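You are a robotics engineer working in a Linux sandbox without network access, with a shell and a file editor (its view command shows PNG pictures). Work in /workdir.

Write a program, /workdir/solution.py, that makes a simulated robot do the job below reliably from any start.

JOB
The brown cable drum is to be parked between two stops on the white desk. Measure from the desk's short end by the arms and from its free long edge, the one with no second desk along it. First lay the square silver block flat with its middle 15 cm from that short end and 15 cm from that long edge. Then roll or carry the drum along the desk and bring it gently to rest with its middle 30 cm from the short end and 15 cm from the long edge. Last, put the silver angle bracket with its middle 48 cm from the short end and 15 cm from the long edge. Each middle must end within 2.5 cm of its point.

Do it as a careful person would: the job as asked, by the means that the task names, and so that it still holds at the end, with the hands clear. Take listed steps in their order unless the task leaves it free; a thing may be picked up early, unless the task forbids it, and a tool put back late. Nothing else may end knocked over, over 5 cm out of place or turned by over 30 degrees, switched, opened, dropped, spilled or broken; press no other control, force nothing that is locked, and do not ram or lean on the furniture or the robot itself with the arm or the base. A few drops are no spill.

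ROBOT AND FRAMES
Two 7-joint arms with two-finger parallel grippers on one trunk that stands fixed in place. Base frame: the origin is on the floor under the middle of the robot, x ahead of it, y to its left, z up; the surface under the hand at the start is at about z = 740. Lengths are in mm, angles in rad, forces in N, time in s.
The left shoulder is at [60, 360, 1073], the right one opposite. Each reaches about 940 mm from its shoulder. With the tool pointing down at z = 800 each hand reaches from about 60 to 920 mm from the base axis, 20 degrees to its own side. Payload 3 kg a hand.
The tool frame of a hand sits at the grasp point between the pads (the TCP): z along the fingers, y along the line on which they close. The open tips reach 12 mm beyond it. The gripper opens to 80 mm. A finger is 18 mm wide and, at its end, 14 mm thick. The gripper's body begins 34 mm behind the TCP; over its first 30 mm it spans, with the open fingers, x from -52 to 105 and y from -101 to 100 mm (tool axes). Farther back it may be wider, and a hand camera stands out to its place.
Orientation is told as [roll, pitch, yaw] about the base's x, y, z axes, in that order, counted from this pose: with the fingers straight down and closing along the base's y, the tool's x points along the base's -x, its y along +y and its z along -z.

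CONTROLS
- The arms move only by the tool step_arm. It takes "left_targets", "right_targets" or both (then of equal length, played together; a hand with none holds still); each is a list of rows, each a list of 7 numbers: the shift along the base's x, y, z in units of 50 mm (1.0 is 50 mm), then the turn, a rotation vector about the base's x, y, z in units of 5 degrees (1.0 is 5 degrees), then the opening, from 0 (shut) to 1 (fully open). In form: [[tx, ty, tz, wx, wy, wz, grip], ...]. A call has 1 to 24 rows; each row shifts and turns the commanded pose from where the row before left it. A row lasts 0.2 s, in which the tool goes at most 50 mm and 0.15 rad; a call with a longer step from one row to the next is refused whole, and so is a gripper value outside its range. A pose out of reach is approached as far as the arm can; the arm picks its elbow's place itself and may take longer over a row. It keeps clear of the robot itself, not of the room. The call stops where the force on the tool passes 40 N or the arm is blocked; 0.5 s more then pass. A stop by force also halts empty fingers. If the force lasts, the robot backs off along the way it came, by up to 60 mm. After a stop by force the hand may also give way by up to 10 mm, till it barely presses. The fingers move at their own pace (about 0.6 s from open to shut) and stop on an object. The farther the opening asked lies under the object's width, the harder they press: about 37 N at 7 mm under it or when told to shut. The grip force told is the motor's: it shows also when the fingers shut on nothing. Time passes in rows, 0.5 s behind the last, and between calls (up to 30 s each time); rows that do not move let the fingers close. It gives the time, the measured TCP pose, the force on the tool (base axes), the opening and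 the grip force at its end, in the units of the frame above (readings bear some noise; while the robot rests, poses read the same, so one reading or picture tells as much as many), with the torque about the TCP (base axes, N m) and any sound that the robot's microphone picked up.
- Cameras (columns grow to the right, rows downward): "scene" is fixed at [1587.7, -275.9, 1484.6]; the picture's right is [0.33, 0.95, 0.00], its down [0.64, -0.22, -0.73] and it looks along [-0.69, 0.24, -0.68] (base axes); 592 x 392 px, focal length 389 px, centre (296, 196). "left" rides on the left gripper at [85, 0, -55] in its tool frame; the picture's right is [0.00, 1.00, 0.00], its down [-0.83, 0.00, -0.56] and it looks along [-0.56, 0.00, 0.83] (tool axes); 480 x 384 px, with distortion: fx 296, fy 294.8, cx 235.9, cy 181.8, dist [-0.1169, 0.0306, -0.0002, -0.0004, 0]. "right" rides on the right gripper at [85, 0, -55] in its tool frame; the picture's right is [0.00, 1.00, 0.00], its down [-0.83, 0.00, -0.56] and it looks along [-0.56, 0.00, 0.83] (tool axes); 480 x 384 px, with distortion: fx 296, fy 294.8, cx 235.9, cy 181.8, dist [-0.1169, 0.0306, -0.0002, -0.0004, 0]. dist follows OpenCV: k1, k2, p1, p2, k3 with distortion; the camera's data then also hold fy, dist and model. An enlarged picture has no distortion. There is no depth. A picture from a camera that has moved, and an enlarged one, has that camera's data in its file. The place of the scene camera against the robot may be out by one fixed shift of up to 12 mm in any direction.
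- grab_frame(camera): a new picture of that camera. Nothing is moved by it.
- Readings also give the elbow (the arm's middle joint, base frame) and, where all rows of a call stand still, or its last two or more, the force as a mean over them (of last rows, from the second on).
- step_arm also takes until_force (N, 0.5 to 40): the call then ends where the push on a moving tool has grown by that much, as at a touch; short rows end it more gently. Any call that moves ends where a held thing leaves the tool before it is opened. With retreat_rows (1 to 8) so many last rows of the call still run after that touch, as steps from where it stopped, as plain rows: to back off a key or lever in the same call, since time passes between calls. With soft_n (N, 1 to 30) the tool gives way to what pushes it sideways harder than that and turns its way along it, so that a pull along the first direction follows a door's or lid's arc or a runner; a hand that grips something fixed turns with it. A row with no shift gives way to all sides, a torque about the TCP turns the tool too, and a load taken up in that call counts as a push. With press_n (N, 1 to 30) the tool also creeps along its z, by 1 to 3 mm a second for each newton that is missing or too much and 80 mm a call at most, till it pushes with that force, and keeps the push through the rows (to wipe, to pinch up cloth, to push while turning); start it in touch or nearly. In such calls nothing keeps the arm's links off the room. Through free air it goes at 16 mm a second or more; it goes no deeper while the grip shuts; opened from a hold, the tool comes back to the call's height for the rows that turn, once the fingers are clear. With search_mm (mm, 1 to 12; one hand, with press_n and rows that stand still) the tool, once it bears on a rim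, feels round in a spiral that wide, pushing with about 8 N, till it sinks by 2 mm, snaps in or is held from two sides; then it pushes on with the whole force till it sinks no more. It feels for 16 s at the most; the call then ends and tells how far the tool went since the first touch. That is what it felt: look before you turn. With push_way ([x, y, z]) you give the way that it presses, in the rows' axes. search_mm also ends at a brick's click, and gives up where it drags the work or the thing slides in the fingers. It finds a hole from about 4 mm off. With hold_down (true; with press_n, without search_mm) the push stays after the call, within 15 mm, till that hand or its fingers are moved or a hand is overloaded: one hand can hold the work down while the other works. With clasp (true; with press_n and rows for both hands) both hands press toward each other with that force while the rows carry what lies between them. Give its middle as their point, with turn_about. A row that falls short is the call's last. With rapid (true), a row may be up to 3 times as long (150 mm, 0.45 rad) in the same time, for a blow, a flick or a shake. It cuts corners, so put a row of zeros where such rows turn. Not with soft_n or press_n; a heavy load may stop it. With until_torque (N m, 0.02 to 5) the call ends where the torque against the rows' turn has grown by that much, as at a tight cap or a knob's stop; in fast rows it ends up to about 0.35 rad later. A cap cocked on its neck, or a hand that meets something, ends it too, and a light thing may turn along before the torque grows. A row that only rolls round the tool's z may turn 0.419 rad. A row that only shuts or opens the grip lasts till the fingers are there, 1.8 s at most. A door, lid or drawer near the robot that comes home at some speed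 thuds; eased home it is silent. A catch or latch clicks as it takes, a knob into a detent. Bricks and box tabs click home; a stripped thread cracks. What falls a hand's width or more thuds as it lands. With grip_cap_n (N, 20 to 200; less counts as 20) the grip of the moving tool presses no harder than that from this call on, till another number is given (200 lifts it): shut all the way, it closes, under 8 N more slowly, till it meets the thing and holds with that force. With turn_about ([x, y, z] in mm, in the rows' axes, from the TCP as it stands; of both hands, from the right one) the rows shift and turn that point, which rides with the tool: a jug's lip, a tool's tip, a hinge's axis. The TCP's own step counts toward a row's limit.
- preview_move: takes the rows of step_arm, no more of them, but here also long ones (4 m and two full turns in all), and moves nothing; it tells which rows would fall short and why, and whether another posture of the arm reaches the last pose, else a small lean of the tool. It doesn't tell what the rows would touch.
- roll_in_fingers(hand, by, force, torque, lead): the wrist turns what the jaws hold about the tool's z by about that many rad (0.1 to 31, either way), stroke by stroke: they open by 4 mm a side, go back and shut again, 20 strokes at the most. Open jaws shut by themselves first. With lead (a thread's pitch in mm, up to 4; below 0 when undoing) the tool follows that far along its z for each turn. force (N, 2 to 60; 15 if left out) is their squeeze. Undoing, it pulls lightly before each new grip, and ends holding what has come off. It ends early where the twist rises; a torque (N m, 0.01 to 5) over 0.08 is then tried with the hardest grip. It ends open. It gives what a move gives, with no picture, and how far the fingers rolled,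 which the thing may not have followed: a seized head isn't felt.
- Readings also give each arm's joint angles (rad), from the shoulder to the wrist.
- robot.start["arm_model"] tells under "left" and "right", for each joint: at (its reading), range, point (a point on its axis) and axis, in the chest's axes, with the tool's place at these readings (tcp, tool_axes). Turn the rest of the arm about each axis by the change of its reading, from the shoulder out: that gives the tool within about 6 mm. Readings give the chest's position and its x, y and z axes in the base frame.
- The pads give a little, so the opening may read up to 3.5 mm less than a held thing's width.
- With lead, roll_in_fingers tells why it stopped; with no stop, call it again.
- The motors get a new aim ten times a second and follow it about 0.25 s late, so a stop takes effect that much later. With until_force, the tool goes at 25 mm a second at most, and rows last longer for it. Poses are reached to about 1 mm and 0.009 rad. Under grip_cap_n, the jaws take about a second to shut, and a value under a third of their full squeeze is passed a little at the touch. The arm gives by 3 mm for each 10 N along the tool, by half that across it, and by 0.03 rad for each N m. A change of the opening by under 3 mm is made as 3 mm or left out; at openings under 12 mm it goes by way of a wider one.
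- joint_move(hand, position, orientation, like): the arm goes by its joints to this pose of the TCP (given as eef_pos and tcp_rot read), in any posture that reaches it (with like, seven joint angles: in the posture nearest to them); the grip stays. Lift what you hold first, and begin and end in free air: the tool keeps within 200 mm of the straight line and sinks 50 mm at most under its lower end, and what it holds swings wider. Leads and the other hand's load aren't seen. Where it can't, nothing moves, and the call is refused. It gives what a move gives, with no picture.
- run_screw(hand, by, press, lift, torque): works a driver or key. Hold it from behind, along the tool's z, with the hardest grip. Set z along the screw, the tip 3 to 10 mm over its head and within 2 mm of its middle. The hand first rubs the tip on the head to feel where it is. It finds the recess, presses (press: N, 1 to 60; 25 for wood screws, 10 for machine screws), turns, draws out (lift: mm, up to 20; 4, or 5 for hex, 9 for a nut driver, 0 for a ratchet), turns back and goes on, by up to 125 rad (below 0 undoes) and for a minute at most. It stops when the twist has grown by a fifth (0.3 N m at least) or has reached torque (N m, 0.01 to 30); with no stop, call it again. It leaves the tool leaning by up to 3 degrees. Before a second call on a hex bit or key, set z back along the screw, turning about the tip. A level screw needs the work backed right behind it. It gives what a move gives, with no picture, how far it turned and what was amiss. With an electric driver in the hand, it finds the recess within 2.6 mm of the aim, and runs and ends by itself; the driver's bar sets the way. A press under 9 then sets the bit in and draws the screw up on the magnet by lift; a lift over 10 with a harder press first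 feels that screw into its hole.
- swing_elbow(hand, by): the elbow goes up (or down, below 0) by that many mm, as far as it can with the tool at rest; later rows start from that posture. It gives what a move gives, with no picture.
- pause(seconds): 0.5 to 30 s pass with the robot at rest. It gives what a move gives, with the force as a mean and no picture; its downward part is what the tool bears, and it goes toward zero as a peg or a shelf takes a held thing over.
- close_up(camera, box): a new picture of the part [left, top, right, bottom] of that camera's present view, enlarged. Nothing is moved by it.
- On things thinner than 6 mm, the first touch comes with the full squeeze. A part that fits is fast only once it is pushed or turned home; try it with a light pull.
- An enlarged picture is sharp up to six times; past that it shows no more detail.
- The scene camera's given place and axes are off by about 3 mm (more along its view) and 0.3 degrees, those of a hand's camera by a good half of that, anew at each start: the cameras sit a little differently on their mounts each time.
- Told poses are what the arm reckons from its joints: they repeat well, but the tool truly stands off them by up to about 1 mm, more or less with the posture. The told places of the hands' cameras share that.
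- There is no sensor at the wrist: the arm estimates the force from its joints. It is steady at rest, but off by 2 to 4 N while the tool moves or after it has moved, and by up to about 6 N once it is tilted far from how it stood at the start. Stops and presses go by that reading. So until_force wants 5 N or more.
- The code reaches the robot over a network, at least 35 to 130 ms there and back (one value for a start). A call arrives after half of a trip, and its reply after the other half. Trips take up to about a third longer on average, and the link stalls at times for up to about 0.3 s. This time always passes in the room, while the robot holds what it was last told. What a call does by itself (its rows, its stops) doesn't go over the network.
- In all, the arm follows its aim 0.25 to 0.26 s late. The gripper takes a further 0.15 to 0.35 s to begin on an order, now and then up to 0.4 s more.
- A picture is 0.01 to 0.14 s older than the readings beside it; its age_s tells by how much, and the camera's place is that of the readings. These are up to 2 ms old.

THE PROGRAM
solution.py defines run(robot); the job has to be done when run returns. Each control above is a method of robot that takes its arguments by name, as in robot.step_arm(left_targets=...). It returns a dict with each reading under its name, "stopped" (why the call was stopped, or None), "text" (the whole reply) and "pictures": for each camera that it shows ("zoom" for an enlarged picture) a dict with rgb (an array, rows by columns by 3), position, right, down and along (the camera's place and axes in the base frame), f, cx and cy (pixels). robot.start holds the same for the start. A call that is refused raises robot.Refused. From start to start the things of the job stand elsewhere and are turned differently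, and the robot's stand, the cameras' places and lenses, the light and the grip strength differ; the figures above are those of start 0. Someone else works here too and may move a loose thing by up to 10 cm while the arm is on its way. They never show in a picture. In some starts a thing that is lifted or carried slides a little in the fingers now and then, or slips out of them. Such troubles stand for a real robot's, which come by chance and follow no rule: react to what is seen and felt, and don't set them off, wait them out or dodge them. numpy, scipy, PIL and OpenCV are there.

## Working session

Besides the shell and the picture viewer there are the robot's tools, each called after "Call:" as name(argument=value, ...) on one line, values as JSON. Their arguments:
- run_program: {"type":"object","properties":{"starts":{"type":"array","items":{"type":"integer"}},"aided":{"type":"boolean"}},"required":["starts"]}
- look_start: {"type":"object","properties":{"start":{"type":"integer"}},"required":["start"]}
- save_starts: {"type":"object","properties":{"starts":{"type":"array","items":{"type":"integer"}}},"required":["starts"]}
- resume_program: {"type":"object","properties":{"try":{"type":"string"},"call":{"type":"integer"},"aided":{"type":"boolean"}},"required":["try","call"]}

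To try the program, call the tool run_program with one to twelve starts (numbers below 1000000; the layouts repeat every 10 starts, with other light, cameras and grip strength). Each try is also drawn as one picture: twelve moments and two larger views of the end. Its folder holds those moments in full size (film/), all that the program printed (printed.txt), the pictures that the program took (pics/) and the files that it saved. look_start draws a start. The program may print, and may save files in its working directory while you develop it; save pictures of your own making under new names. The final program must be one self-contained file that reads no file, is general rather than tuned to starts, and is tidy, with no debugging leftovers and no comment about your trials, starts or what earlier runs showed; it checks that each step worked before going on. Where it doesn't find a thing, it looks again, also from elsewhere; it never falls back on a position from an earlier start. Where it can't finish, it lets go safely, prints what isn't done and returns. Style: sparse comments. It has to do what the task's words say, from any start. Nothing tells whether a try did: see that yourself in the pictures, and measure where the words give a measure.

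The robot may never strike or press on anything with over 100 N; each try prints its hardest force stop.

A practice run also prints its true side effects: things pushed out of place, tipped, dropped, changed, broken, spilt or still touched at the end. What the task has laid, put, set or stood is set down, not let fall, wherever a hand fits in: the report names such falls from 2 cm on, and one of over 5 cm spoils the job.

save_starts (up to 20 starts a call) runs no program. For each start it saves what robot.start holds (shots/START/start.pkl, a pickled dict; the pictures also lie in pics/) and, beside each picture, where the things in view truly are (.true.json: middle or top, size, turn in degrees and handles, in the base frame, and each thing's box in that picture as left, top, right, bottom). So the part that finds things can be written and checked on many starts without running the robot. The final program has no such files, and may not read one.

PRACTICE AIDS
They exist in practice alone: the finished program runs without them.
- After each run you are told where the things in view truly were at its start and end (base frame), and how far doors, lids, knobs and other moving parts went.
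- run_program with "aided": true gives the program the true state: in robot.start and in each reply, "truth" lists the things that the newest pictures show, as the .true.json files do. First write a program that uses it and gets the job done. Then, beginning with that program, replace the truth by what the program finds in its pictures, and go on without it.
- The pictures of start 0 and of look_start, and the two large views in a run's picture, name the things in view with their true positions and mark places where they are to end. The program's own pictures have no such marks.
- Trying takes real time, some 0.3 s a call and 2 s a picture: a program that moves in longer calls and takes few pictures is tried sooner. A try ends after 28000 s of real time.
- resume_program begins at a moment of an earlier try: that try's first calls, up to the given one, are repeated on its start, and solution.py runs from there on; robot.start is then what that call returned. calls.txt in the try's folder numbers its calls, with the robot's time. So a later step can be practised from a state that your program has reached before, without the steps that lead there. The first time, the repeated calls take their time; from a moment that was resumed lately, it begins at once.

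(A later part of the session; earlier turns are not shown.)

```bash
cd /workdir/dev && cat build.sh && ./build.sh && wc -l ../solution.py && sed -n 1,420p ../solution.py
```

```text
#!/bin/bash
cd /workdir/dev
cat p1_geom.py p2_vision.py p2b_find.py p3_arm.py p4_plan.py p5_rig.py p6_job.py > ../solution.py
[ "$1" = dbg ] && cat dbg_tail.py >> ../solution.py
python -c "import ast;ast.parse(open('/workdir/solution.py').read())" && wc -l ../solution.py
1284 ../solution.py
1284 ../solution.py
"""Park the cable drum between the silver block and the angle bracket on the white desk."""
import heapq
import itertools
from dataclasses import dataclass, replace

import cv2
import numpy as np
from scipy import ndimage
from scipy.spatial.transform import Rotation

DESK_Z = 740.0
GOALS = {"block": (150, 150), "drum": (300, 150), "bracket": (480, 150)}  # from short end, long edge
TOLERANCE = 25.0
HANDS = ("left", "right")
UP = np.array([0.0, 0.0, 1.0])
TOOL_DOWN = np.diag([-1.0, 1.0, -1.0])


class Trouble(Exception):
    """A step did not work out."""


# ---------------------------------------------------------------- geometry
# A pose is [x, y, z, roll, pitch, yaw]; most functions also take arrays of poses.

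def norm(v):
    return np.linalg.norm(v, axis=-1)


def unit(v):
    return v / np.maximum(norm(v), 1e-9)[..., None]


def dot(a, b):
    return np.sum(a * b, axis=-1)


def wrap(angle, period=2 * np.pi):
    return (angle + period / 2) % period - period / 2


def grid(*axes):
    return np.stack(np.meshgrid(*axes, indexing="ij"), -1).reshape(-1, len(axes)).astype(float)


def heading(yaw):
    return np.stack([np.cos(yaw), np.sin(yaw)], -1)


def turned(points, yaw):
    c, s = np.cos(yaw), np.sin(yaw)
    x, y, z = np.moveaxis(np.asarray(points, float), -1, 0)
    return np.stack(np.broadcast_arrays(c * x - s * y, s * x + c * y, z), -1)


def tool_axes(pose):
    turns = Rotation.from_euler("xyz", pose.reshape(-1, 6)[:, 3:]).as_matrix()
    return turns.reshape(pose.shape[:-1] + (3, 3)) @ TOOL_DOWN


def from_tool(pose, points):
    return pose[..., None, :3] + points @ np.swapaxes(tool_axes(pose), -1, -2)


def to_tool(pose, points):
    return (points - pose[..., None, :3]) @ tool_axes(pose)


def raised(pose, height):
    return pose + np.array([0, 0, height, 0, 0, 0.0])


def backed_off(pose, distance):
    """The pose drawn back along the fingers, within the upright plane between the pads."""
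    pose = pose.copy()
    pose[..., :3] -= distance * tool_axes(pose * (1, 1, 1, 0, 1, 1))[..., 2]
    return pose


def between(start, end, count):
    return start + np.multiply.outer(np.linspace(0, 1, count), end - start)


def travel(start, end):
    """Length of a move, with a turn counted as the way of the hand's rim."""
    step = end - start
    return norm(step[..., :3]) + 110 * norm(step[..., 3:])


def box_corners(box):
    return grid(*np.transpose(box))


def box_skin(box, spacing):
    lo, hi = np.array(box, float)
    points = grid(*[np.linspace(a, b, int(np.ceil((b - a) / spacing)) + 1) for a, b in zip(lo, hi)])
    return points[(np.isclose(points, lo) | np.isclose(points, hi)).any(1)]


def box_distance(points, box):
    lo, hi = np.array(box, float)
    gap = np.maximum(lo - points, points - hi)
    return norm(np.maximum(gap, 0)) + np.minimum(gap.max(-1), 0)


# ---------------------------------------------------------------- the things
# Own frames: the origin is on the desk under the thing's middle, z is up.

class BoxShape:
    """A part made of boxes. It looks the same again after a turn by `period`."""

    channel, search_step, search_reach = "grey", 2.5, 30

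    def __init__(self, boxes, period):
        self.boxes, self.period = np.array(boxes, float), period
        self.skin = np.vstack([box_skin(box, 15) for box in self.boxes])
        self.height = self.skin[:, 2].max()
        self.radius = norm(self.skin[:, :2]).max()
        self.points, self.tangents = self._edges()

    def distance(self, points):
        return np.min([box_distance(points, box) for box in self.boxes], 0)

    def _edges(self):
        points, tangents = [], []
        for box in self.boxes:
            for a, b in itertools.combinations(box_corners(box), 2):
                if np.count_nonzero(a != b) == 1 and norm(b - a) > 5:
                    n = int(round(norm(b - a) / 5))
                    points += list(a + np.outer((np.arange(n) + 0.5) / n, b - a))
                    tangents += [unit(b - a)] * n
        points, first = np.unique(np.round(points, 3), axis=0, return_index=True)
        return points, np.array(tangents)[first]

    def shown(self, eye):
        """Weight of each edge point as seen from `eye`: 0 if hidden, less where it meets the desk."""
        way = eye - self.points
        way = np.where(np.abs(way) < 1e-6, 1e-6, way)
        weight = np.where(self.points[:, 2] < 0.5, 0.3, 1.0)
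        for lo, hi in self.boxes:
            a, b = (lo + 0.05 - self.points) / way, (hi - 0.05 - self.points) / way
            enter, leave = np.minimum(a, b).max(1), np.maximum(a, b).min(1)
            weight = weight * ~((enter < leave) & (leave > 0))
        return weight


class DrumShape:
    """Two flanges on a core, standing on their rims; it rolls along its own x."""

    channel, search_step, search_reach, period = "brown", 7.0, 63, np.pi
    radius, core, half_width, flange, height = 98.0, 74.0, 31.5, 4.0, 196.0

    def __init__(self):
        inner = self.half_width - self.flange
        angle, y = grid(np.arange(40) * np.pi / 20, (-self.half_width, -inner, inner, self.half_width)).T
        self.outward = np.stack([np.cos(angle), 0 * y, np.sin(angle)], 1)
        self.inside = np.abs(y) == inner
        self.facing = np.outer(np.sign(y) * np.where(self.inside, -1, 1), (0, 1, 0))
        self.tangents = np.cross(self.outward, (0, 1, 0))
        self.points = self.radius * self.outward + np.outer(y, (0, 1, 0)) + self.radius * UP
        self.skin = np.vstack([k * self.radius * self.outward[::m] + np.outer(y[::m], (0, 1, 0))
                               for k, m in ((1, 1), (0.6, 3))]) + self.radius * UP

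    def distance(self, points):
        gap = np.stack([np.hypot(points[..., 0], points[..., 2] - self.radius) - self.radius,
                        np.abs(points[..., 1]) - self.half_width], -1)
        return norm(np.maximum(gap, 0)) + np.minimum(gap.max(-1), 0)

    def shown(self, eye):
        """The flanges' outlines, less what the other flange and the core cover."""
        way = eye - self.points
        outline = dot(way, self.outward) * dot(way, self.facing) < 0
        other = -np.sign(self.points[:, 1]) * self.half_width
        share = (other - self.points[:, 1]) / np.where(np.abs(way[:, 1]) < 1e-6, 1e-6, way[:, 1])
        crossing = self.points + share[:, None] * way
        covered = (np.hypot(crossing[:, 0], crossing[:, 2] - self.radius) < self.radius) & (share < 1)
        through_core = dot(unit(way * (1, 0, 1)), self.outward) < -np.sqrt(1 - (self.core / self.radius) ** 2)
        return 1.0 * (outline & ~(covered & (share > 0)) & ~(through_core & self.inside))


BLOCK = BoxShape([[(-19.3, -19.3, 0), (19.3, 19.3, 16)]], np.pi / 2)
BRACKET = BoxShape([[(-25, -15, 0), (25, 15, 3)], [(-25, -15, 3), (-22, 15, 50)]], 2 * np.pi)
DRUM = DrumShape()
OTHER = BoxShape([[(-32, -32, 0), (32, 32, 22)]], np.pi / 2)  # stands in for whatever else lies about
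SHAPES = {"block": BLOCK, "drum": DRUM, "bracket": BRACKET}


@dataclass(frozen=True)
class Thing:
    shape: object
    x: float
    y: float
    yaw: float = 0.0
    score: float = 0.0

    @property
    def xy(self):
        return np.array([self.x, self.y])

    @property
    def foot(self):
        return np.array([self.x, self.y, DESK_Z])

    @property
    def middle(self):
        return self.foot + self.shape.height / 2 * UP

    def to_world(self, points):
        return turned(points, self.yaw) + self.foot

    def to_own(self, points):
        return turned(points - self.foot, -self.yaw)

    def skin(self):
        return self.to_world(self.shape.skin)

    def distance(self, points):
        return self.shape.distance(self.to_own(points))

    def turn_from(self, other):
        return wrap(self.yaw - other.yaw, self.shape.period)

    def stands_as(self, other):
        return norm(self.xy - other.xy) < 8 and abs(self.turn_from(other)) < 0.15


# ---------------------------------------------------------------- pictures

class Camera:
    def __init__(self, picture):
        self.eye = np.array(picture["position"], float)
        self.axes = np.array([picture["right"], picture["down"], picture["along"]], float)
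        self.focal = np.array([picture["f"], picture.get("fy", picture["f"])], float)
        self.centre = np.array([picture["cx"], picture["cy"]], float)
        self.k1, self.k2 = picture.get("dist", (0, 0))[:2]
        self.size = np.array(np.shape(picture["rgb"])[1::-1])

    def _stretch(self, xy):
        r2 = np.minimum(dot(xy, xy), 2.0)[..., None]
        return 1 + self.k1 * r2 + self.k2 * r2 ** 2

    def pixels(self, local):
        xy = local[..., :2] / np.maximum(local[..., 2:], 1.0)
        return xy * self._stretch(xy) * self.focal + self.centre

    def project(self, points):
        return self.pixels((points - self.eye) @ self.axes.T)

    def on_plane(self, pixels, z=DESK_Z):
        xy = seen = (pixels - self.centre) / self.focal
        for _ in range(8):
            xy = seen / self._stretch(xy)
        ray = xy @ self.axes[:2] + self.axes[2]
        return self.eye + ray * (z - self.eye[2]) / np.minimum(ray[..., 2:], -1e-3)

    def px_per_mm(self, point):
        return self.focal[0] / max((point - self.eye) @ self.axes[2], 30.0)

    def outline(self, points, grow=0):
        """Mask of the pixels that the hull of these points covers."""
        mask = np.zeros(self.size[::-1], np.uint8)
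        points = points[(points - self.eye) @ self.axes[2] > 10]
        if len(points) > 2:
            hull = cv2.convexHull(np.clip(self.project(points), -2e4, 2e4).astype(np.int32))
            cv2.fillConvexPoly(mask, hull, 1)
            cv2.polylines(mask, [hull], True, 1, 1 + 2 * int(grow))
        return mask > 0

    def uncovered(self, covers):
        free = np.zeros(self.size[::-1], bool)
        free[2:-2, 2:-2] = True
        for points in covers:
            free &= ~self.outline(points, grow=4)
        return free

    def share_shown(self, points, covers):
        free = sample(self.uncovered(covers).astype(np.float32), self.project(points))
        return np.mean(free * ((points - self.eye) @ self.axes[2] > 30))


def sample(image, pixels):
    flat = pixels.reshape(-1, pixels.shape[-2], 2).astype(np.float32)
    values = [cv2.remap(image, flat[i:i + 30000], None, cv2.INTER_LINEAR) for i in range(0, len(flat), 30000)]
    return np.concatenate(values).reshape(pixels.shape[:-1] + image.shape[2:])


def blur(image, sigma):
    return cv2.GaussianBlur(image, (0, 0), sigma)


def gradient(image, sigma):
    smooth = blur(image, sigma)
    return np.dstack([cv2.Sobel(smooth, cv2.CV_32F, 1, 0), cv2.Sobel(smooth, cv2.CV_32F, 0, 1)]) / 8


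def thin_edges(image):
    """Crispness of the edges along their crests, and the direction towards the higher side."""
    slope = gradient(image, 1.0)
    size, way = norm(slope), unit(slope)
    here = np.dstack(np.meshgrid(np.arange(size.shape[1]), np.arange(size.shape[0])))
    crest = (size >= sample(size, here + way)) & (size > sample(size, here - way))
    return crest * np.maximum(size - norm(gradient(image, 4.0)), 0), way


class View(Camera):
    """A picture, with what is in the way (`covers`, clouds of points) masked out."""

    def __init__(self, picture, covers):
        super().__init__(picture)
        self.rgb = np.asarray(picture["rgb"], np.float32)
        self.free = self.uncovered(covers)
        self.grey = np.log(self.rgb.mean(2) + 20)
        smooth = blur(self.rgb, 1.0)
        self.tint = (smooth[..., 0] - smooth[..., 2]) / (smooth.sum(2) + 40)
        self._fields = {}

    def brown(self, least=0.14):
        return (self.tint - np.clip(np.median(self.tint), -0.04, 0.04) > least) & self.free

    def edges_on_plane(self, least, z=DESK_Z, mask=True):
        """Edge pixels laid on a level plane: places, normals to the bright side, lengths, crispness."""
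        crisp, way = thin_edges(self.grey)
        keep = (crisp > least) & self.free & mask
        pixels, way = np.argwhere(keep)[:, ::-1].astype(float), way[keep]
        place = self.on_plane(pixels, z)[:, :2]
        run = self.on_plane(pixels + way[:, ::-1] * (1, -1), z)[:, :2] - place
        normal = unit(run[:, ::-1] * (1, -1))
        normal *= np.sign(dot(normal, self.on_plane(pixels + way, z)[:, :2] - place))[:, None]
        return place, normal, norm(run), crisp[keep]

    def edge_field(self, channel, sigma):
        """Edges as doubled-angle vectors, spread by sigma; a clean line peaks at 1."""
        if channel not in self._fields:
            if channel == "brown":
                image, floor = self.rgb[..., 0] - self.rgb[..., 2], 2.5
            else:
                image, floor = self.grey, 0.008
            crisp, way = thin_edges(image)
            floor = max(floor, 2.5 * np.median(crisp[crisp > 0]))
            weight = self.free * crisp ** 2 / (crisp ** 2 + floor ** 2)
            self._fields[channel] = (weight[..., None] * doubled(way)).astype(np.float32)
        return blur(self._fields[channel], sigma) * np.float32(sigma * np.sqrt(2 * np.pi))


def doubled(way):
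    x, y = way[..., 0], way[..., 1]
    return np.stack([x * x - y * y, 2 * x * y], -1)


# ---------------------------------------------------------------- fitting shapes to edges

def edge_scores(view, shape, places, yaws, slack):
    """Share of the shape's edges found within `slack` mm, for each yaw and place."""
    feet = np.c_[places, np.full(len(places), DESK_Z)]
    middle = feet.mean(0)
    field = view.edge_field(shape.channel, max(0.8, slack * view.px_per_mm(middle + shape.height / 2 * UP)))
    field = np.dstack([field, view.free.astype(np.float32)])
    scores = []
    for yaw in yaws:
        weight = shape.shown(turned(view.eye - middle, -yaw))
        points, tangents = (turned(v[weight > 0], yaw) for v in (shape.points, shape.tangents))
        run = view.project(middle + points + tangents) - view.project(middle + points)
        weight = weight[weight > 0] * norm(run)
        found = sample(field, view.project(feet[:, None] + points))
        match = np.clip(-dot(found[..., :2], doubled(unit(run))), 0, 1) * found[..., 2]
        scores.append(match @ weight / np.maximum(found[..., 2] @ weight, 0.6 * weight.sum() + 1e-6))
    return np.array(scores)


def fit_shape(views, shape, xy, reach):
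    """The best place for the shape within `reach` of xy, from coarse to fine."""
    def search(around, offsets, yaws, slack, keep):
        places = around + grid(offsets, offsets)
        scores = np.mean([edge_scores(view, shape, places, yaws, slack) for view in views], 0)
        cube = scores.reshape(len(yaws), len(offsets), len(offsets))
        peaks = np.flatnonzero(cube == ndimage.maximum_filter(cube, 3, mode=("wrap", "nearest", "nearest")))
        best = peaks[np.argsort(-scores.flat[peaks])[:keep]]
        return [Thing(shape, *places[i % len(places)], yaws[i // len(places)], scores.flat[i]) for i in best]

    step, turn = shape.search_step, np.radians(7.5)
    yaws, fits = np.arange(0, shape.period - 1e-6, turn), []
    for fit in search(np.asarray(xy), np.arange(-reach, reach + step / 2, step), yaws, 0.7 * step, 4):
        for scale in (0.4, 0.15):
            steps = np.arange(-3, 4) * scale
            fit, = search(fit.xy, steps * step, fit.yaw + steps * turn, (0.2 + 0.5 * scale) * step, 1)
        fits.append(fit)
    return max(fits, key=lambda fit: fit.score)


# ---------------------------------------------------------------- finding the desk and what is on it

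@dataclass(frozen=True)
class Desk:
    corner: np.ndarray
    axes: np.ndarray  # rows: away from the short end, away from the free long edge
    width: float

    def point(self, measures):
        return self.corner + np.asarray(measures, float) @ self.axes

    def measures(self, xy):
        return (xy - self.corner) @ self.axes.T

    def holds(self, xy, margin):
        at = self.measures(xy)
        return (at.min(-1) > margin) & (at[..., 1] < self.width - margin)

    @property
    def yaw(self):
        return np.arctan2(*self.axes[0, ::-1])


def desk_rims(views):
    """Places and inward normals of the edges between white and dark, laid on the desk's plane."""
    places, normals, eyes = [], [], []
    for view in views:
        light, dark = (f(blur(view.grey, 0.8), np.ones((9, 9))) for f in (cv2.dilate, cv2.erode))
        white = np.percentile(view.grey[view.free], 97)
        coloured = cv2.dilate(np.abs(view.tint - np.median(view.tint)), np.ones((9, 9))) > 0.13
        place, normal, length, _ = view.edges_on_plane(
```

```bash
cd /workdir && sed -n 420,860p solution.py
```

```text
        place, normal, length, _ = view.edges_on_plane(
            0.025, mask=(light - dark > 0.45) & (light > white - 0.6) & ~coloured)
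        near = (length < 12) & (norm(place) < 1900)
        places.append(place[near])
        normals.append(normal[near])
        eyes.append(np.tile(view.eye[:2], (near.sum(), 1)))
    return np.vstack(places), np.vstack(normals), np.vstack(eyes)


def covered_length(positions):
    return 10.0 * len(np.unique(positions // 10))


def rim_lines(places, normals):
    """Straight rims in the four directions of the furniture: (inward normal, offset, its points)."""
    def counts(yaw):
        near = places[normals @ heading(yaw) > 0.97]
        return np.histogram(near @ heading(yaw), 800, (-2000, 2000))[0].astype(float)

    quarters = np.arange(4) * np.pi / 2
    yaw = max(np.radians(np.arange(0, 90, 0.5)), key=lambda a: sum(np.sum(counts(a + q) ** 2) for q in quarters))
    lines = []
    for quarter in quarters:
        normal, count = heading(yaw + quarter), ndimage.gaussian_filter1d(counts(yaw + quarter), 1.0)
        for peak in np.flatnonzero((count == ndimage.maximum_filter1d(count, 9)) & (count > 5)):
            offset = 5.0 * peak - 1997.5
            on = (normals @ normal > 0.95) & (np.abs(places @ normal - offset) < 11)
            lines.append((normal, offset, places[on]))
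    return lines


def drop_beyond(views, corner, along, inward):
    """How much darker it is beyond an edge than inside it (about 0 at a second desk); nan if unseen."""
    drops = []
    for view in views:
        levels = []
        for side in (1, -1):
            at = corner + grid(np.arange(40, 450, 15), side * np.arange(50, 150, 10)) @ np.array([along, inward])
            pixels = view.project(np.c_[at, np.full(len(at), DESK_Z)])
            seen = sample(view.free.astype(np.float32), pixels) > 0.99
            if seen.sum() > 20:
                levels.append(np.median(sample(view.grey, pixels)[seen]))
        if len(levels) == 2:
            drops.append(levels[0] - levels[1])
    return np.median(drops) if drops else np.nan


def find_desk(views, scene):
    """The corner with floor beyond both edges; its long edge is the one that faces the far rim."""
    places, normals, _ = desk_rims(views)
    lines = rim_lines(places, normals)
    best, best_score = None, 150.0
    for (long_n, long_d, long_at), (end_n, end_d, end_at) in itertools.permutations(lines, 2):
        if abs(long_n @ end_n) > 0.1:
            continue
        corner = long_n * long_d + end_n * end_d
        runs = (long_at - corner) @ end_n, (end_at - corner) @ long_n
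        near = min(covered_length(run[(run > 0) & (run < 450)]) for run in runs)
        if (near < 150 or not drop_beyond(views + [scene], corner, end_n, long_n) > 0.25
                or drop_beyond(views + [scene], corner, long_n, end_n) < 0.25):
            continue
        facing = [(covered_length((at - corner) @ end_n), -offset - long_d) for normal, offset, at in lines
                  if normal @ long_n < -0.9 and 500 < -offset - long_d < 1000]
        far_length, width = max(facing, default=(0, 800))
        score = near * (1 + (covered_length(runs[0][runs[0] > 0]) + far_length) / 1000) - 0.1 * norm(corner)
        if score > best_score:
            best, best_score = Desk(corner, np.array([end_n, long_n]), width), score
    return best


def refine_desk(desk, views):
    """Refit both edges from the pictures taken above the desk, which cannot show its sides."""
    places, normals, eyes = desk_rims(views)
    for band in (20, 5):
        at, rows, offsets = desk.measures(places), [], []
        for edge in (0, 1):
            run = at[:, 1 - edge]
            on = ((normals @ desk.axes[edge] > 0.95) & (np.abs(at[:, edge]) < band) & (run > 10) & (run < 650)
                  & (desk.measures(eyes)[:, edge] > 0))
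            if covered_length(run[on]) < 150:
                return None
            rows.append(np.c_[np.tile(np.eye(2)[edge], (on.sum(), 1)), run[on] * (2 * edge - 1)])
            offsets.append(at[on, edge])
        *shift, turn = np.linalg.lstsq(np.vstack(rows), np.concatenate(offsets), rcond=None)[0]
        spin = np.array([[np.cos(turn), np.sin(turn)], [-np.sin(turn), np.cos(turn)]])
        desk = Desk(desk.point(shift), spin @ desk.axes, desk.width)
    return desk


def find_drum(view, desk):
    """Fit the drum to what is brown over the desk."""
    pixels = np.argwhere(ndimage.binary_opening(view.brown()))[:, ::-1].astype(float)
    over = view.on_plane(pixels, DESK_Z + DRUM.radius)
    over = over[desk.holds(over[:, :2], -100) & (norm(over[:, :2]) < 1250)]
    if len(over) < 150:
        return None
    return fit_shape([view], DRUM, np.median(over[:, :2], 0), 105)


def edge_clusters(view, desk, mask):
    """Places on the desk where crisp edges of several directions gather, with their strength."""
    plain = cv2.erode((np.abs(view.tint - np.median(view.tint)) < 0.2).astype(np.uint8), np.ones((7, 7))) > 0
    place, normal, length, crisp = view.edges_on_plane(0.008, DESK_Z + 10, mask & plain)
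    on = desk.holds(place, 12) & (norm(place) < 1150) & (length < 8)
    weight = (length * np.minimum(crisp / 0.03, 1))[on]
    at, cell = desk.measures(place[on]), 5.0
    total, *sides = (ndimage.gaussian_filter(np.histogram2d(*at.T, 280, [(0, 280 * cell)] * 2, weights=w)[0], 3.5)
                     for w in (weight, *(weight * doubled(normal[on]).T)))
    strength = (total - np.hypot(*sides)) * 2 * np.pi * 3.5 ** 2
    peaks = np.argwhere((strength == ndimage.maximum_filter(strength, 13)) & (strength > 8))
    return [(desk.point((peak + 0.5) * cell), strength[tuple(peak)]) for peak in peaks]


def find_spots(views, desk, drum):
    """Where small things may lie, likeliest first: (place, strength in the best view, mean over the views)."""
    masks = [view.free & ~view.outline(drum.skin(), 3 + 8 * view.px_per_mm(drum.middle)) if drum else view.free
             for view in views]
    clusters = [edge_clusters(view, desk, mask) for view, mask in zip(views, masks)]
    spots = []
    for xy, best in sorted(itertools.chain(*clusters), key=lambda cluster: -cluster[1]):
        if best > 30 and all(norm(xy - spot[0]) > 45 for spot in spots):
            votes = []
            for view, mask, found in zip(views, masks, clusters):
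                vote = max([strength for at, strength in found if norm(at - xy) < 45], default=0)
                if sample(mask.astype(np.float32), view.project(Thing(OTHER, *xy).skin())).mean() > 0.9 or vote > 30:
                    votes.append(vote)
            spots.append((xy, best, np.mean(votes)))
    return sorted(spots, key=lambda spot: -spot[2])[:8]

# ---------------------------------------------------------------- the arms

CRUISE_Z = DESK_Z + 260  # an empty hand passes over the drum at this height
PARK = np.array([400, 480, DESK_Z + 410, 0, 0, 0])  # of the left hand; the right one mirrors it
HAND_BOXES = [  # tool frame: palm, side housing, camera, flange
    [(-32, -102, -102), (32, 102, -34)],
    [(-52, -35, -100), (-32, 35, -34)],
    [(32, -25, -105), (105, 25, -34)],
    [(-44, -92, -165), (44, 92, -100)],
]
HAND_SKIN = np.vstack([box_skin(box, 26) for box in HAND_BOXES])


def finger_boxes(opening):
    half = opening / 2
    parts = [((-9, half, -10), (9, half + 14, 12)), ((-11, half + 4, -34), (11, half + 27, -10))]
    return [np.sort(np.array(part) * (1, side, 1), 0) for side in (1, -1) for part in parts]


def finger_skin(opening):
    return np.vstack([box_skin(box, 14) for box in finger_boxes(opening)])


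class Arm:
    """Reach and outline of one arm, taken with its elbow up."""

    STRETCH_MARGIN = 9.0

    def __init__(self, hand, start):
        model = start["arm_model"][hand]
        points, axes = np.array(model["point"]), np.array(model["axis"])
        self.hand, self.side = hand, 1 if hand == "left" else -1
        self.shoulder = start["chest position"] + points[0] @ np.array(start["chest axes"])
        self.upper, self.fore = norm(points[3] - points[0]), norm(points[5] - points[3])
        self.fore_kink = np.arccos(abs(dot(axes[4], unit(points[5] - points[3]))))
        back = (points[5] - model["tcp"]) @ np.transpose(model["tool_axes"])
        self.wrist_offset, self.wrist_height = np.hypot(*back[:2]), abs(back[2])
        self.ranges = np.array(model["range"])

    def posture(self, poses):
        """Elbow, wrist and hub (where the wrist meets the tool's axis), stretch left, joints in range."""
        axes = tool_axes(poses)
        tool_z = axes[..., 2]
        hub = poses[..., :3] - self.wrist_height * tool_z
        forearm = unit(hub - self.shoulder)
        for _ in range(4):
            back = unit(dot(forearm, tool_z)[..., None] * tool_z - forearm)
            wrist = hub + self.wrist_offset * back
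            span, line = norm(wrist - self.shoulder), unit(wrist - self.shoulder)
            above = unit(UP - line[..., 2:] * line)
            along = np.minimum((span ** 2 + self.upper ** 2 - self.fore ** 2) / (2 * span), self.upper)
            rise = np.sqrt(np.maximum(self.upper ** 2 - along ** 2, 0))
            elbow = self.shoulder + along[..., None] * line + rise[..., None] * above
            dip = (np.arctan2(rise, span - along) + self.fore_kink)[..., None]
            forearm = np.cos(dip) * line - np.sin(dip) * above
        bend = np.arccos(np.clip(dot(forearm, tool_z), -1, 1))
        twist = np.arctan2(dot(np.cross(axes[..., 0], back), tool_z), dot(axes[..., 0], back))
        twist = self.side * (poses[..., 5] + wrap(twist - poses[..., 5]))
        within = ((bend > 0.15) & (bend < self.ranges[5, 1] - 0.4) & (span > 300)
                  & (twist > self.ranges[6, 0] + 0.25) & (twist < self.ranges[6, 1] - 0.25))
        return elbow, wrist, hub, self.upper + self.fore - self.STRETCH_MARGIN - span, within

    def room(self, poses):
        """How far the arm could still stretch; negative where the pose is not to be had."""
        *_, room, within = self.posture(poses)
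        apart = norm(poses[..., :2] - PARK[:2] * (1, -self.side)) > 300
        return np.where(within & apart, room, -1.0)

    def drawn_in(self, poses):
        """The poses, moved towards the shoulder as far as it takes to reach them."""
        poses = poses.copy()
        short = np.maximum(4 - self.posture(poses)[3], 0)
        poses[..., :2] += 1.2 * short[..., None] * unit(self.shoulder[:2] - poses[..., :2])
        return poses

    def above(self, poses):
        return self.drawn_in(np.maximum(poses, [-np.inf, -np.inf, CRUISE_Z] + [-np.inf] * 3))

    def links(self, poses):
        """Balls (middles, radii) that hold the wrist and the forearm."""
        elbow, wrist, hub, *_ = self.posture(poses)
        across = unit(np.cross(wrist - hub, tool_axes(poses)[..., 2]))
        middles = [hub, wrist, wrist + 45 * across, wrist - 45 * across]
        middles += [wrist + share * (elbow - wrist) for share in (0.15, 0.3, 0.5, 0.75, 1.0)]
        return np.stack(middles, -2), np.array([62, 62, 58, 58, 75, 75, 75, 75, 85.0])

    def clearance(self, poses, opening, obstacles, load=()):
        """Least distance (up to 40 mm) of arm, hand and load from the obstacles, and of the hand from the desk."""
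        points = from_tool(poses, np.vstack([HAND_SKIN, finger_skin(opening), np.reshape(load, (-1, 3))]))
        middles, radii = self.links(poses)
        least = np.minimum(points[:, :len(HAND_SKIN), 2].min(1) - DESK_Z + 5, 40)
        for thing in obstacles:
            near = ((np.abs(points[..., :2] - thing.xy).max(-1) < thing.shape.radius + 45)
                    & (points[..., 2] < DESK_Z + thing.shape.height + 40))
            np.minimum.at(least, np.nonzero(near)[0], thing.distance(points[near]))
            least = np.minimum(least, (thing.distance(middles) - radii).min(1))
        return least


# ---------------------------------------------------------------- planning

APPROACH = 55.0  # straight run-in along the fingers
LIFT = 25.0  # a load travels this high, so that it comes to no harm if it slips
LEAST_GAP, ROUTE_GAP = 9.0, 25.0


@dataclass(frozen=True)
class Grip:
    pose: np.ndarray  # in the thing's own frame
    opening: float
    widths: tuple  # range of the opening with the thing in the fingers
    cost: float
    tilts: bool = False  # the thing takes on the hand's roll, so it is set down with none

    def on(self, foot, yaws):
        poses = np.tile(self.pose, (len(yaws), 1))
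        poses[:, :3] = turned(self.pose[:3], yaws) + foot
        poses[:, 5] += yaws
        return poses


def block_grips():
    for turn, pitch in np.radians(grid(range(0, 360, 15), range(-40, 51, 10))):
        skew = abs(wrap(turn, np.pi / 2))
        height = 12 * np.cos(pitch) + 9 * abs(np.sin(pitch)) + 2.5
        pose = np.r_[6 * np.sin(pitch) * heading(turn), height, 0, pitch, turn]
        if skew < 0.1:
            yield Grip(pose, 66, (35, 44), 2.5 * abs(pitch))
        else:
            yield Grip(pose, 78, (35, 59), 2.5 * abs(pitch) + 2.5 + skew)


def bracket_grips():
    """The upright leg, taken by its edges or by its faces."""
    for quarter, pitch in grid(range(4), np.radians(range(-50, 51, 10))):
        pose = np.array([-23.5, 0, 27, 0, pitch, quarter * np.pi / 2])
        if quarter % 2:
            yield Grip(pose, 36, (1.2, 7), 2.5 * abs(pitch))
        else:
            yield Grip(pose, 56, (25, 33), 2.5 * abs(pitch) + 0.8)


def drum_grips():
    """Across both flanges near the top or, at the end of the reach, on the nearer flange."""
    for turn, pitch, roll in np.radians(grid((0, 180), range(-40, 41, 10), range(-12, 13, 4))):
        lean = np.clip(pitch, -0.35, 0.35)
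        out = (DRUM.radius - 27) / np.cos(lean)
        place = turned([out * np.sin(pitch - lean), 0, DRUM.radius + out * np.cos(pitch - lean)], turn)
        yield Grip(np.r_[place, roll, pitch, turn], 80, (59, 70), 3.0 * abs(pitch) + 14 * abs(roll))
    for turn, pitch, roll in np.radians(grid((0, 180), range(-30, 31, 10), (-14, -7, 7, 14))):
        out, side = DRUM.radius - 7, -np.sign(roll) * (DRUM.half_width - DRUM.flange / 2)
        place = turned([out * np.sin(pitch), side, DRUM.radius + out * np.cos(pitch)], turn)
        yield Grip(np.r_[place, roll, pitch, turn], 30, (2, 10), 5 + 3.0 * abs(pitch) + 14 * abs(roll), tilts=True)


GRIPS = {shape: sorted(grips(), key=lambda grip: grip.cost)
         for shape, grips in ((BLOCK, block_grips), (BRACKET, bracket_grips), (DRUM, drum_grips))}


@dataclass(frozen=True)
class Transfer:
    arm: Arm
    grip: Grip
    source: Thing
    target: Thing
    pick: np.ndarray
    place: np.ndarray
    cost: float
    route: tuple = ()


def access_costs(arm, poses, opening, obstacles):
    """Cost of coming down to each pose and leaving it again; inf where the hand does not fit or reach."""
    ready = backed_off(poses, APPROACH)
    stages = np.concatenate([between(poses, ready, 3), between(ready, arm.above(ready), 6)[1:], [raised(poses, LIFT)]])
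    room = arm.room(stages).min(0)
    costs = np.full(len(poses), np.inf)
    if (room > 0).any():
        gap = arm.clearance(stages[:, room > 0].reshape(-1, 6), opening, obstacles).reshape(len(stages), -1).min(0)
        costs[room > 0] = np.where(gap > LEAST_GAP, (40 - gap) ** 2 / 400, np.inf)
    return costs + np.maximum(25 - room, 0) / 30


def find_route(arm, start, end, opening, obstacles, load, desk, hops):
    """Waypoints that take a load from start to end over the desk, at most `hops` higher than these."""
    ends = np.array([start, end])
    at = desk.measures(ends[:, :2])
    lines = [np.r_[np.arange(min(pair) - 210, max(pair) + 211, 70), pair] for pair in at.T]
    u, v, hop, share = grid(*lines, hops, (0, 0.5, 1)).T
    nodes = np.tile(end, (len(u), 1))
    nodes[:, :2], nodes[:, 2], nodes[:, 5] = desk.point(np.c_[u, v]), end[2] + hop, end[5] + share * (start - end)[5]
    nodes = nodes[desk.holds(nodes[:, :2], min(70, at.min() - 1)) & (arm.room(nodes) > 0)]
    nodes = np.vstack([ends, nodes[arm.clearance(nodes, opening, obstacles, load) > LEAST_GAP]])
    end_gaps = arm.clearance(ends, opening, obstacles, load)
    if end_gaps.min() < -4:
        return None

    def passable(a, b):
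        poses = between(a, b, int(travel(a, b) / 15) + 2)
        needed = np.minimum(ROUTE_GAP, (end_gaps - 3 + 0.05 * norm(poses[:, None, :2] - ends[:, :2])).min(1))
        return arm.room(poses).min() > -2 and (arm.clearance(poses, opening, obstacles, load) > needed).all()

    ahead, toll = travel(nodes, end), 30 + 4 * np.maximum(nodes[:, 2] - end[2], 0)
    toll[1] = 0
    queue, reached = [(0.0, 0.0, (0,))], set()
    for _ in range(500):
        while queue and queue[0][2][-1] in reached:
            heapq.heappop(queue)
        if not queue:
            break
        _, spent, path = heapq.heappop(queue)
        if len(path) > 1 and not passable(*nodes[list(path[-2:])]):
            continue
        if path[-1] == 1:
            return tuple(nodes[list(path)])
        reached.add(path[-1])
        costs = spent + travel(nodes[path[-1]], nodes) + toll
        for node in set(range(len(nodes))) - reached:
            heapq.heappush(queue, (costs[node] + 1.5 * ahead[node], costs[node], path + (node,)))
    return None


def transfers(arms, thing, xy, obstacles, desk):
    """Ways to take the thing and stand it at xy, cheapest first."""
    shape, found = thing.shape, []
    turns = np.arange(-3 * np.pi, 3 * np.pi, np.pi if shape is DRUM else np.pi / 12)
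    targets = [Thing(shape, *xy, desk.yaw + turn) for turn in turns]
    fits = np.array([all(other.distance(target.skin()).min() > LEAST_GAP for other in obstacles) for target in targets])
    turns, targets = turns[fits], list(itertools.compress(targets, fits))
    for grip, arm in itertools.product(GRIPS[shape] if targets else [], arms):
        if len(found) >= 8 and grip.cost > found[0].cost:
            break
        picks = grip.on(thing.foot, wrap(thing.yaw) + 2 * np.pi * np.arange(-2, 2))
        pick_costs = access_costs(arm, picks, grip.opening, obstacles)
        if np.isinf(pick_costs).all():
            continue
        pick = picks[pick_costs.argmin()]
        places = grip.on(targets[0].foot, desk.yaw + turns)
        places[:, 3] *= not grip.tilts
        costs = (grip.cost + pick_costs.min() + access_costs(arm, places, grip.opening, obstacles)
                 + 0.1 * abs(pick[5]) + 0.2 * np.abs(places[:, 5] - pick[5]) + 0.5 * np.abs(wrap(turns, np.pi / 2)))
        best = costs.argmin()
        if np.isfinite(costs[best]):
            found.append(Transfer(arm, grip, thing, targets[best], pick, places[best], costs[best]))
            found.sort(key=lambda transfer: transfer.cost)
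    return found


def plan_transfer(arms, thing, xy, obstacles, desk):
    """The best transfer with a route, going round things rather than over them."""
    for hops, transfer in itertools.product(((0,), (0, 55)), transfers(arms, thing, xy, obstacles, desk)[:5]):
        load = to_tool(transfer.place, transfer.target.skin())
        route = find_route(transfer.arm, raised(transfer.pick, LIFT), raised(transfer.place, LIFT),
                           transfer.grip.widths[1], obstacles, load, desk, hops)
        if route:
            return replace(transfer, route=route)
    return None


# ---------------------------------------------------------------- the robot

BRISK, GENTLE, CREEP = 42.0, 16.0, 3.5  # top speeds, in mm a row
CUBE = box_corners([(-1, -1, -1), (1, 1, 1)])


def for_hand(pose, arm):
    """A pose given for the left hand, mirrored if the arm is the right one."""
    return np.asarray(pose, float) * (1, arm.side, 1, arm.side, 1, arm.side)


def rows_through(poses, opening):
    turns = Rotation.from_euler("xyz", poses[:, 3:])
    spins = np.degrees((turns[1:] * turns[:-1].inv()).as_rotvec())
    return np.c_[np.diff(poses[:, :3], axis=0) / 50, spins / 5, np.full(len(spins), opening / 80)].tolist()


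class Rig:
    """The controls, with the latest readings."""

    def __init__(self, robot):
        self.robot, self.reading = robot, robot.start
        self.arms = {hand: Arm(hand, robot.start) for hand in HANDS}
        self.first_poses = {hand: self.pose(hand) for hand in HANDS}
        self.openings = dict.fromkeys(HANDS, 80.0)

    def pose(self, hand):
        """The measured pose, its yaw counted on past a half turn as the joints stand."""
        pose = np.r_[self.reading[hand + "_eef_pos"], self.reading[hand + "_tcp_rot"]]
        joints = self.joints(hand)
        wound = self.arms[hand].side * (joints[6] - joints[0] - joints[2])
        pose[5] = wound + wrap(pose[5] - wound)
        return pose

    def joints(self, hand):
        return self.reading[hand + "_joint angles"]

    def width(self, hand):
        return self.reading[hand + "_gripper_width"]

    def follow(self, paths, speed, **stops):
        """Run each hand smoothly through its waypoints; returns why it was stopped, or None."""
        paths = {hand: np.vstack([self.pose(hand), path]) for hand, path in paths.items()}
        marks = {}
        for hand, path in paths.items():
            steps = np.diff(path, axis=0)
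            marks[hand] = np.r_[0, np.cumsum(np.maximum(norm(steps[:, :3]), 330 * norm(steps[:, 3:])) + 1e-6)]
        rows = 1.5 * max(mark[-1] for mark in marks.values()) / speed
        calls = int(np.ceil(rows / 24))
        time = np.linspace(0, 1, max(int(np.ceil(rows / calls)), 2) + 1)
        for call in range(calls):
            shares, targets = (call + 3 * time ** 2 - 2 * time ** 3) / calls, {}
            for hand, path in paths.items():
```

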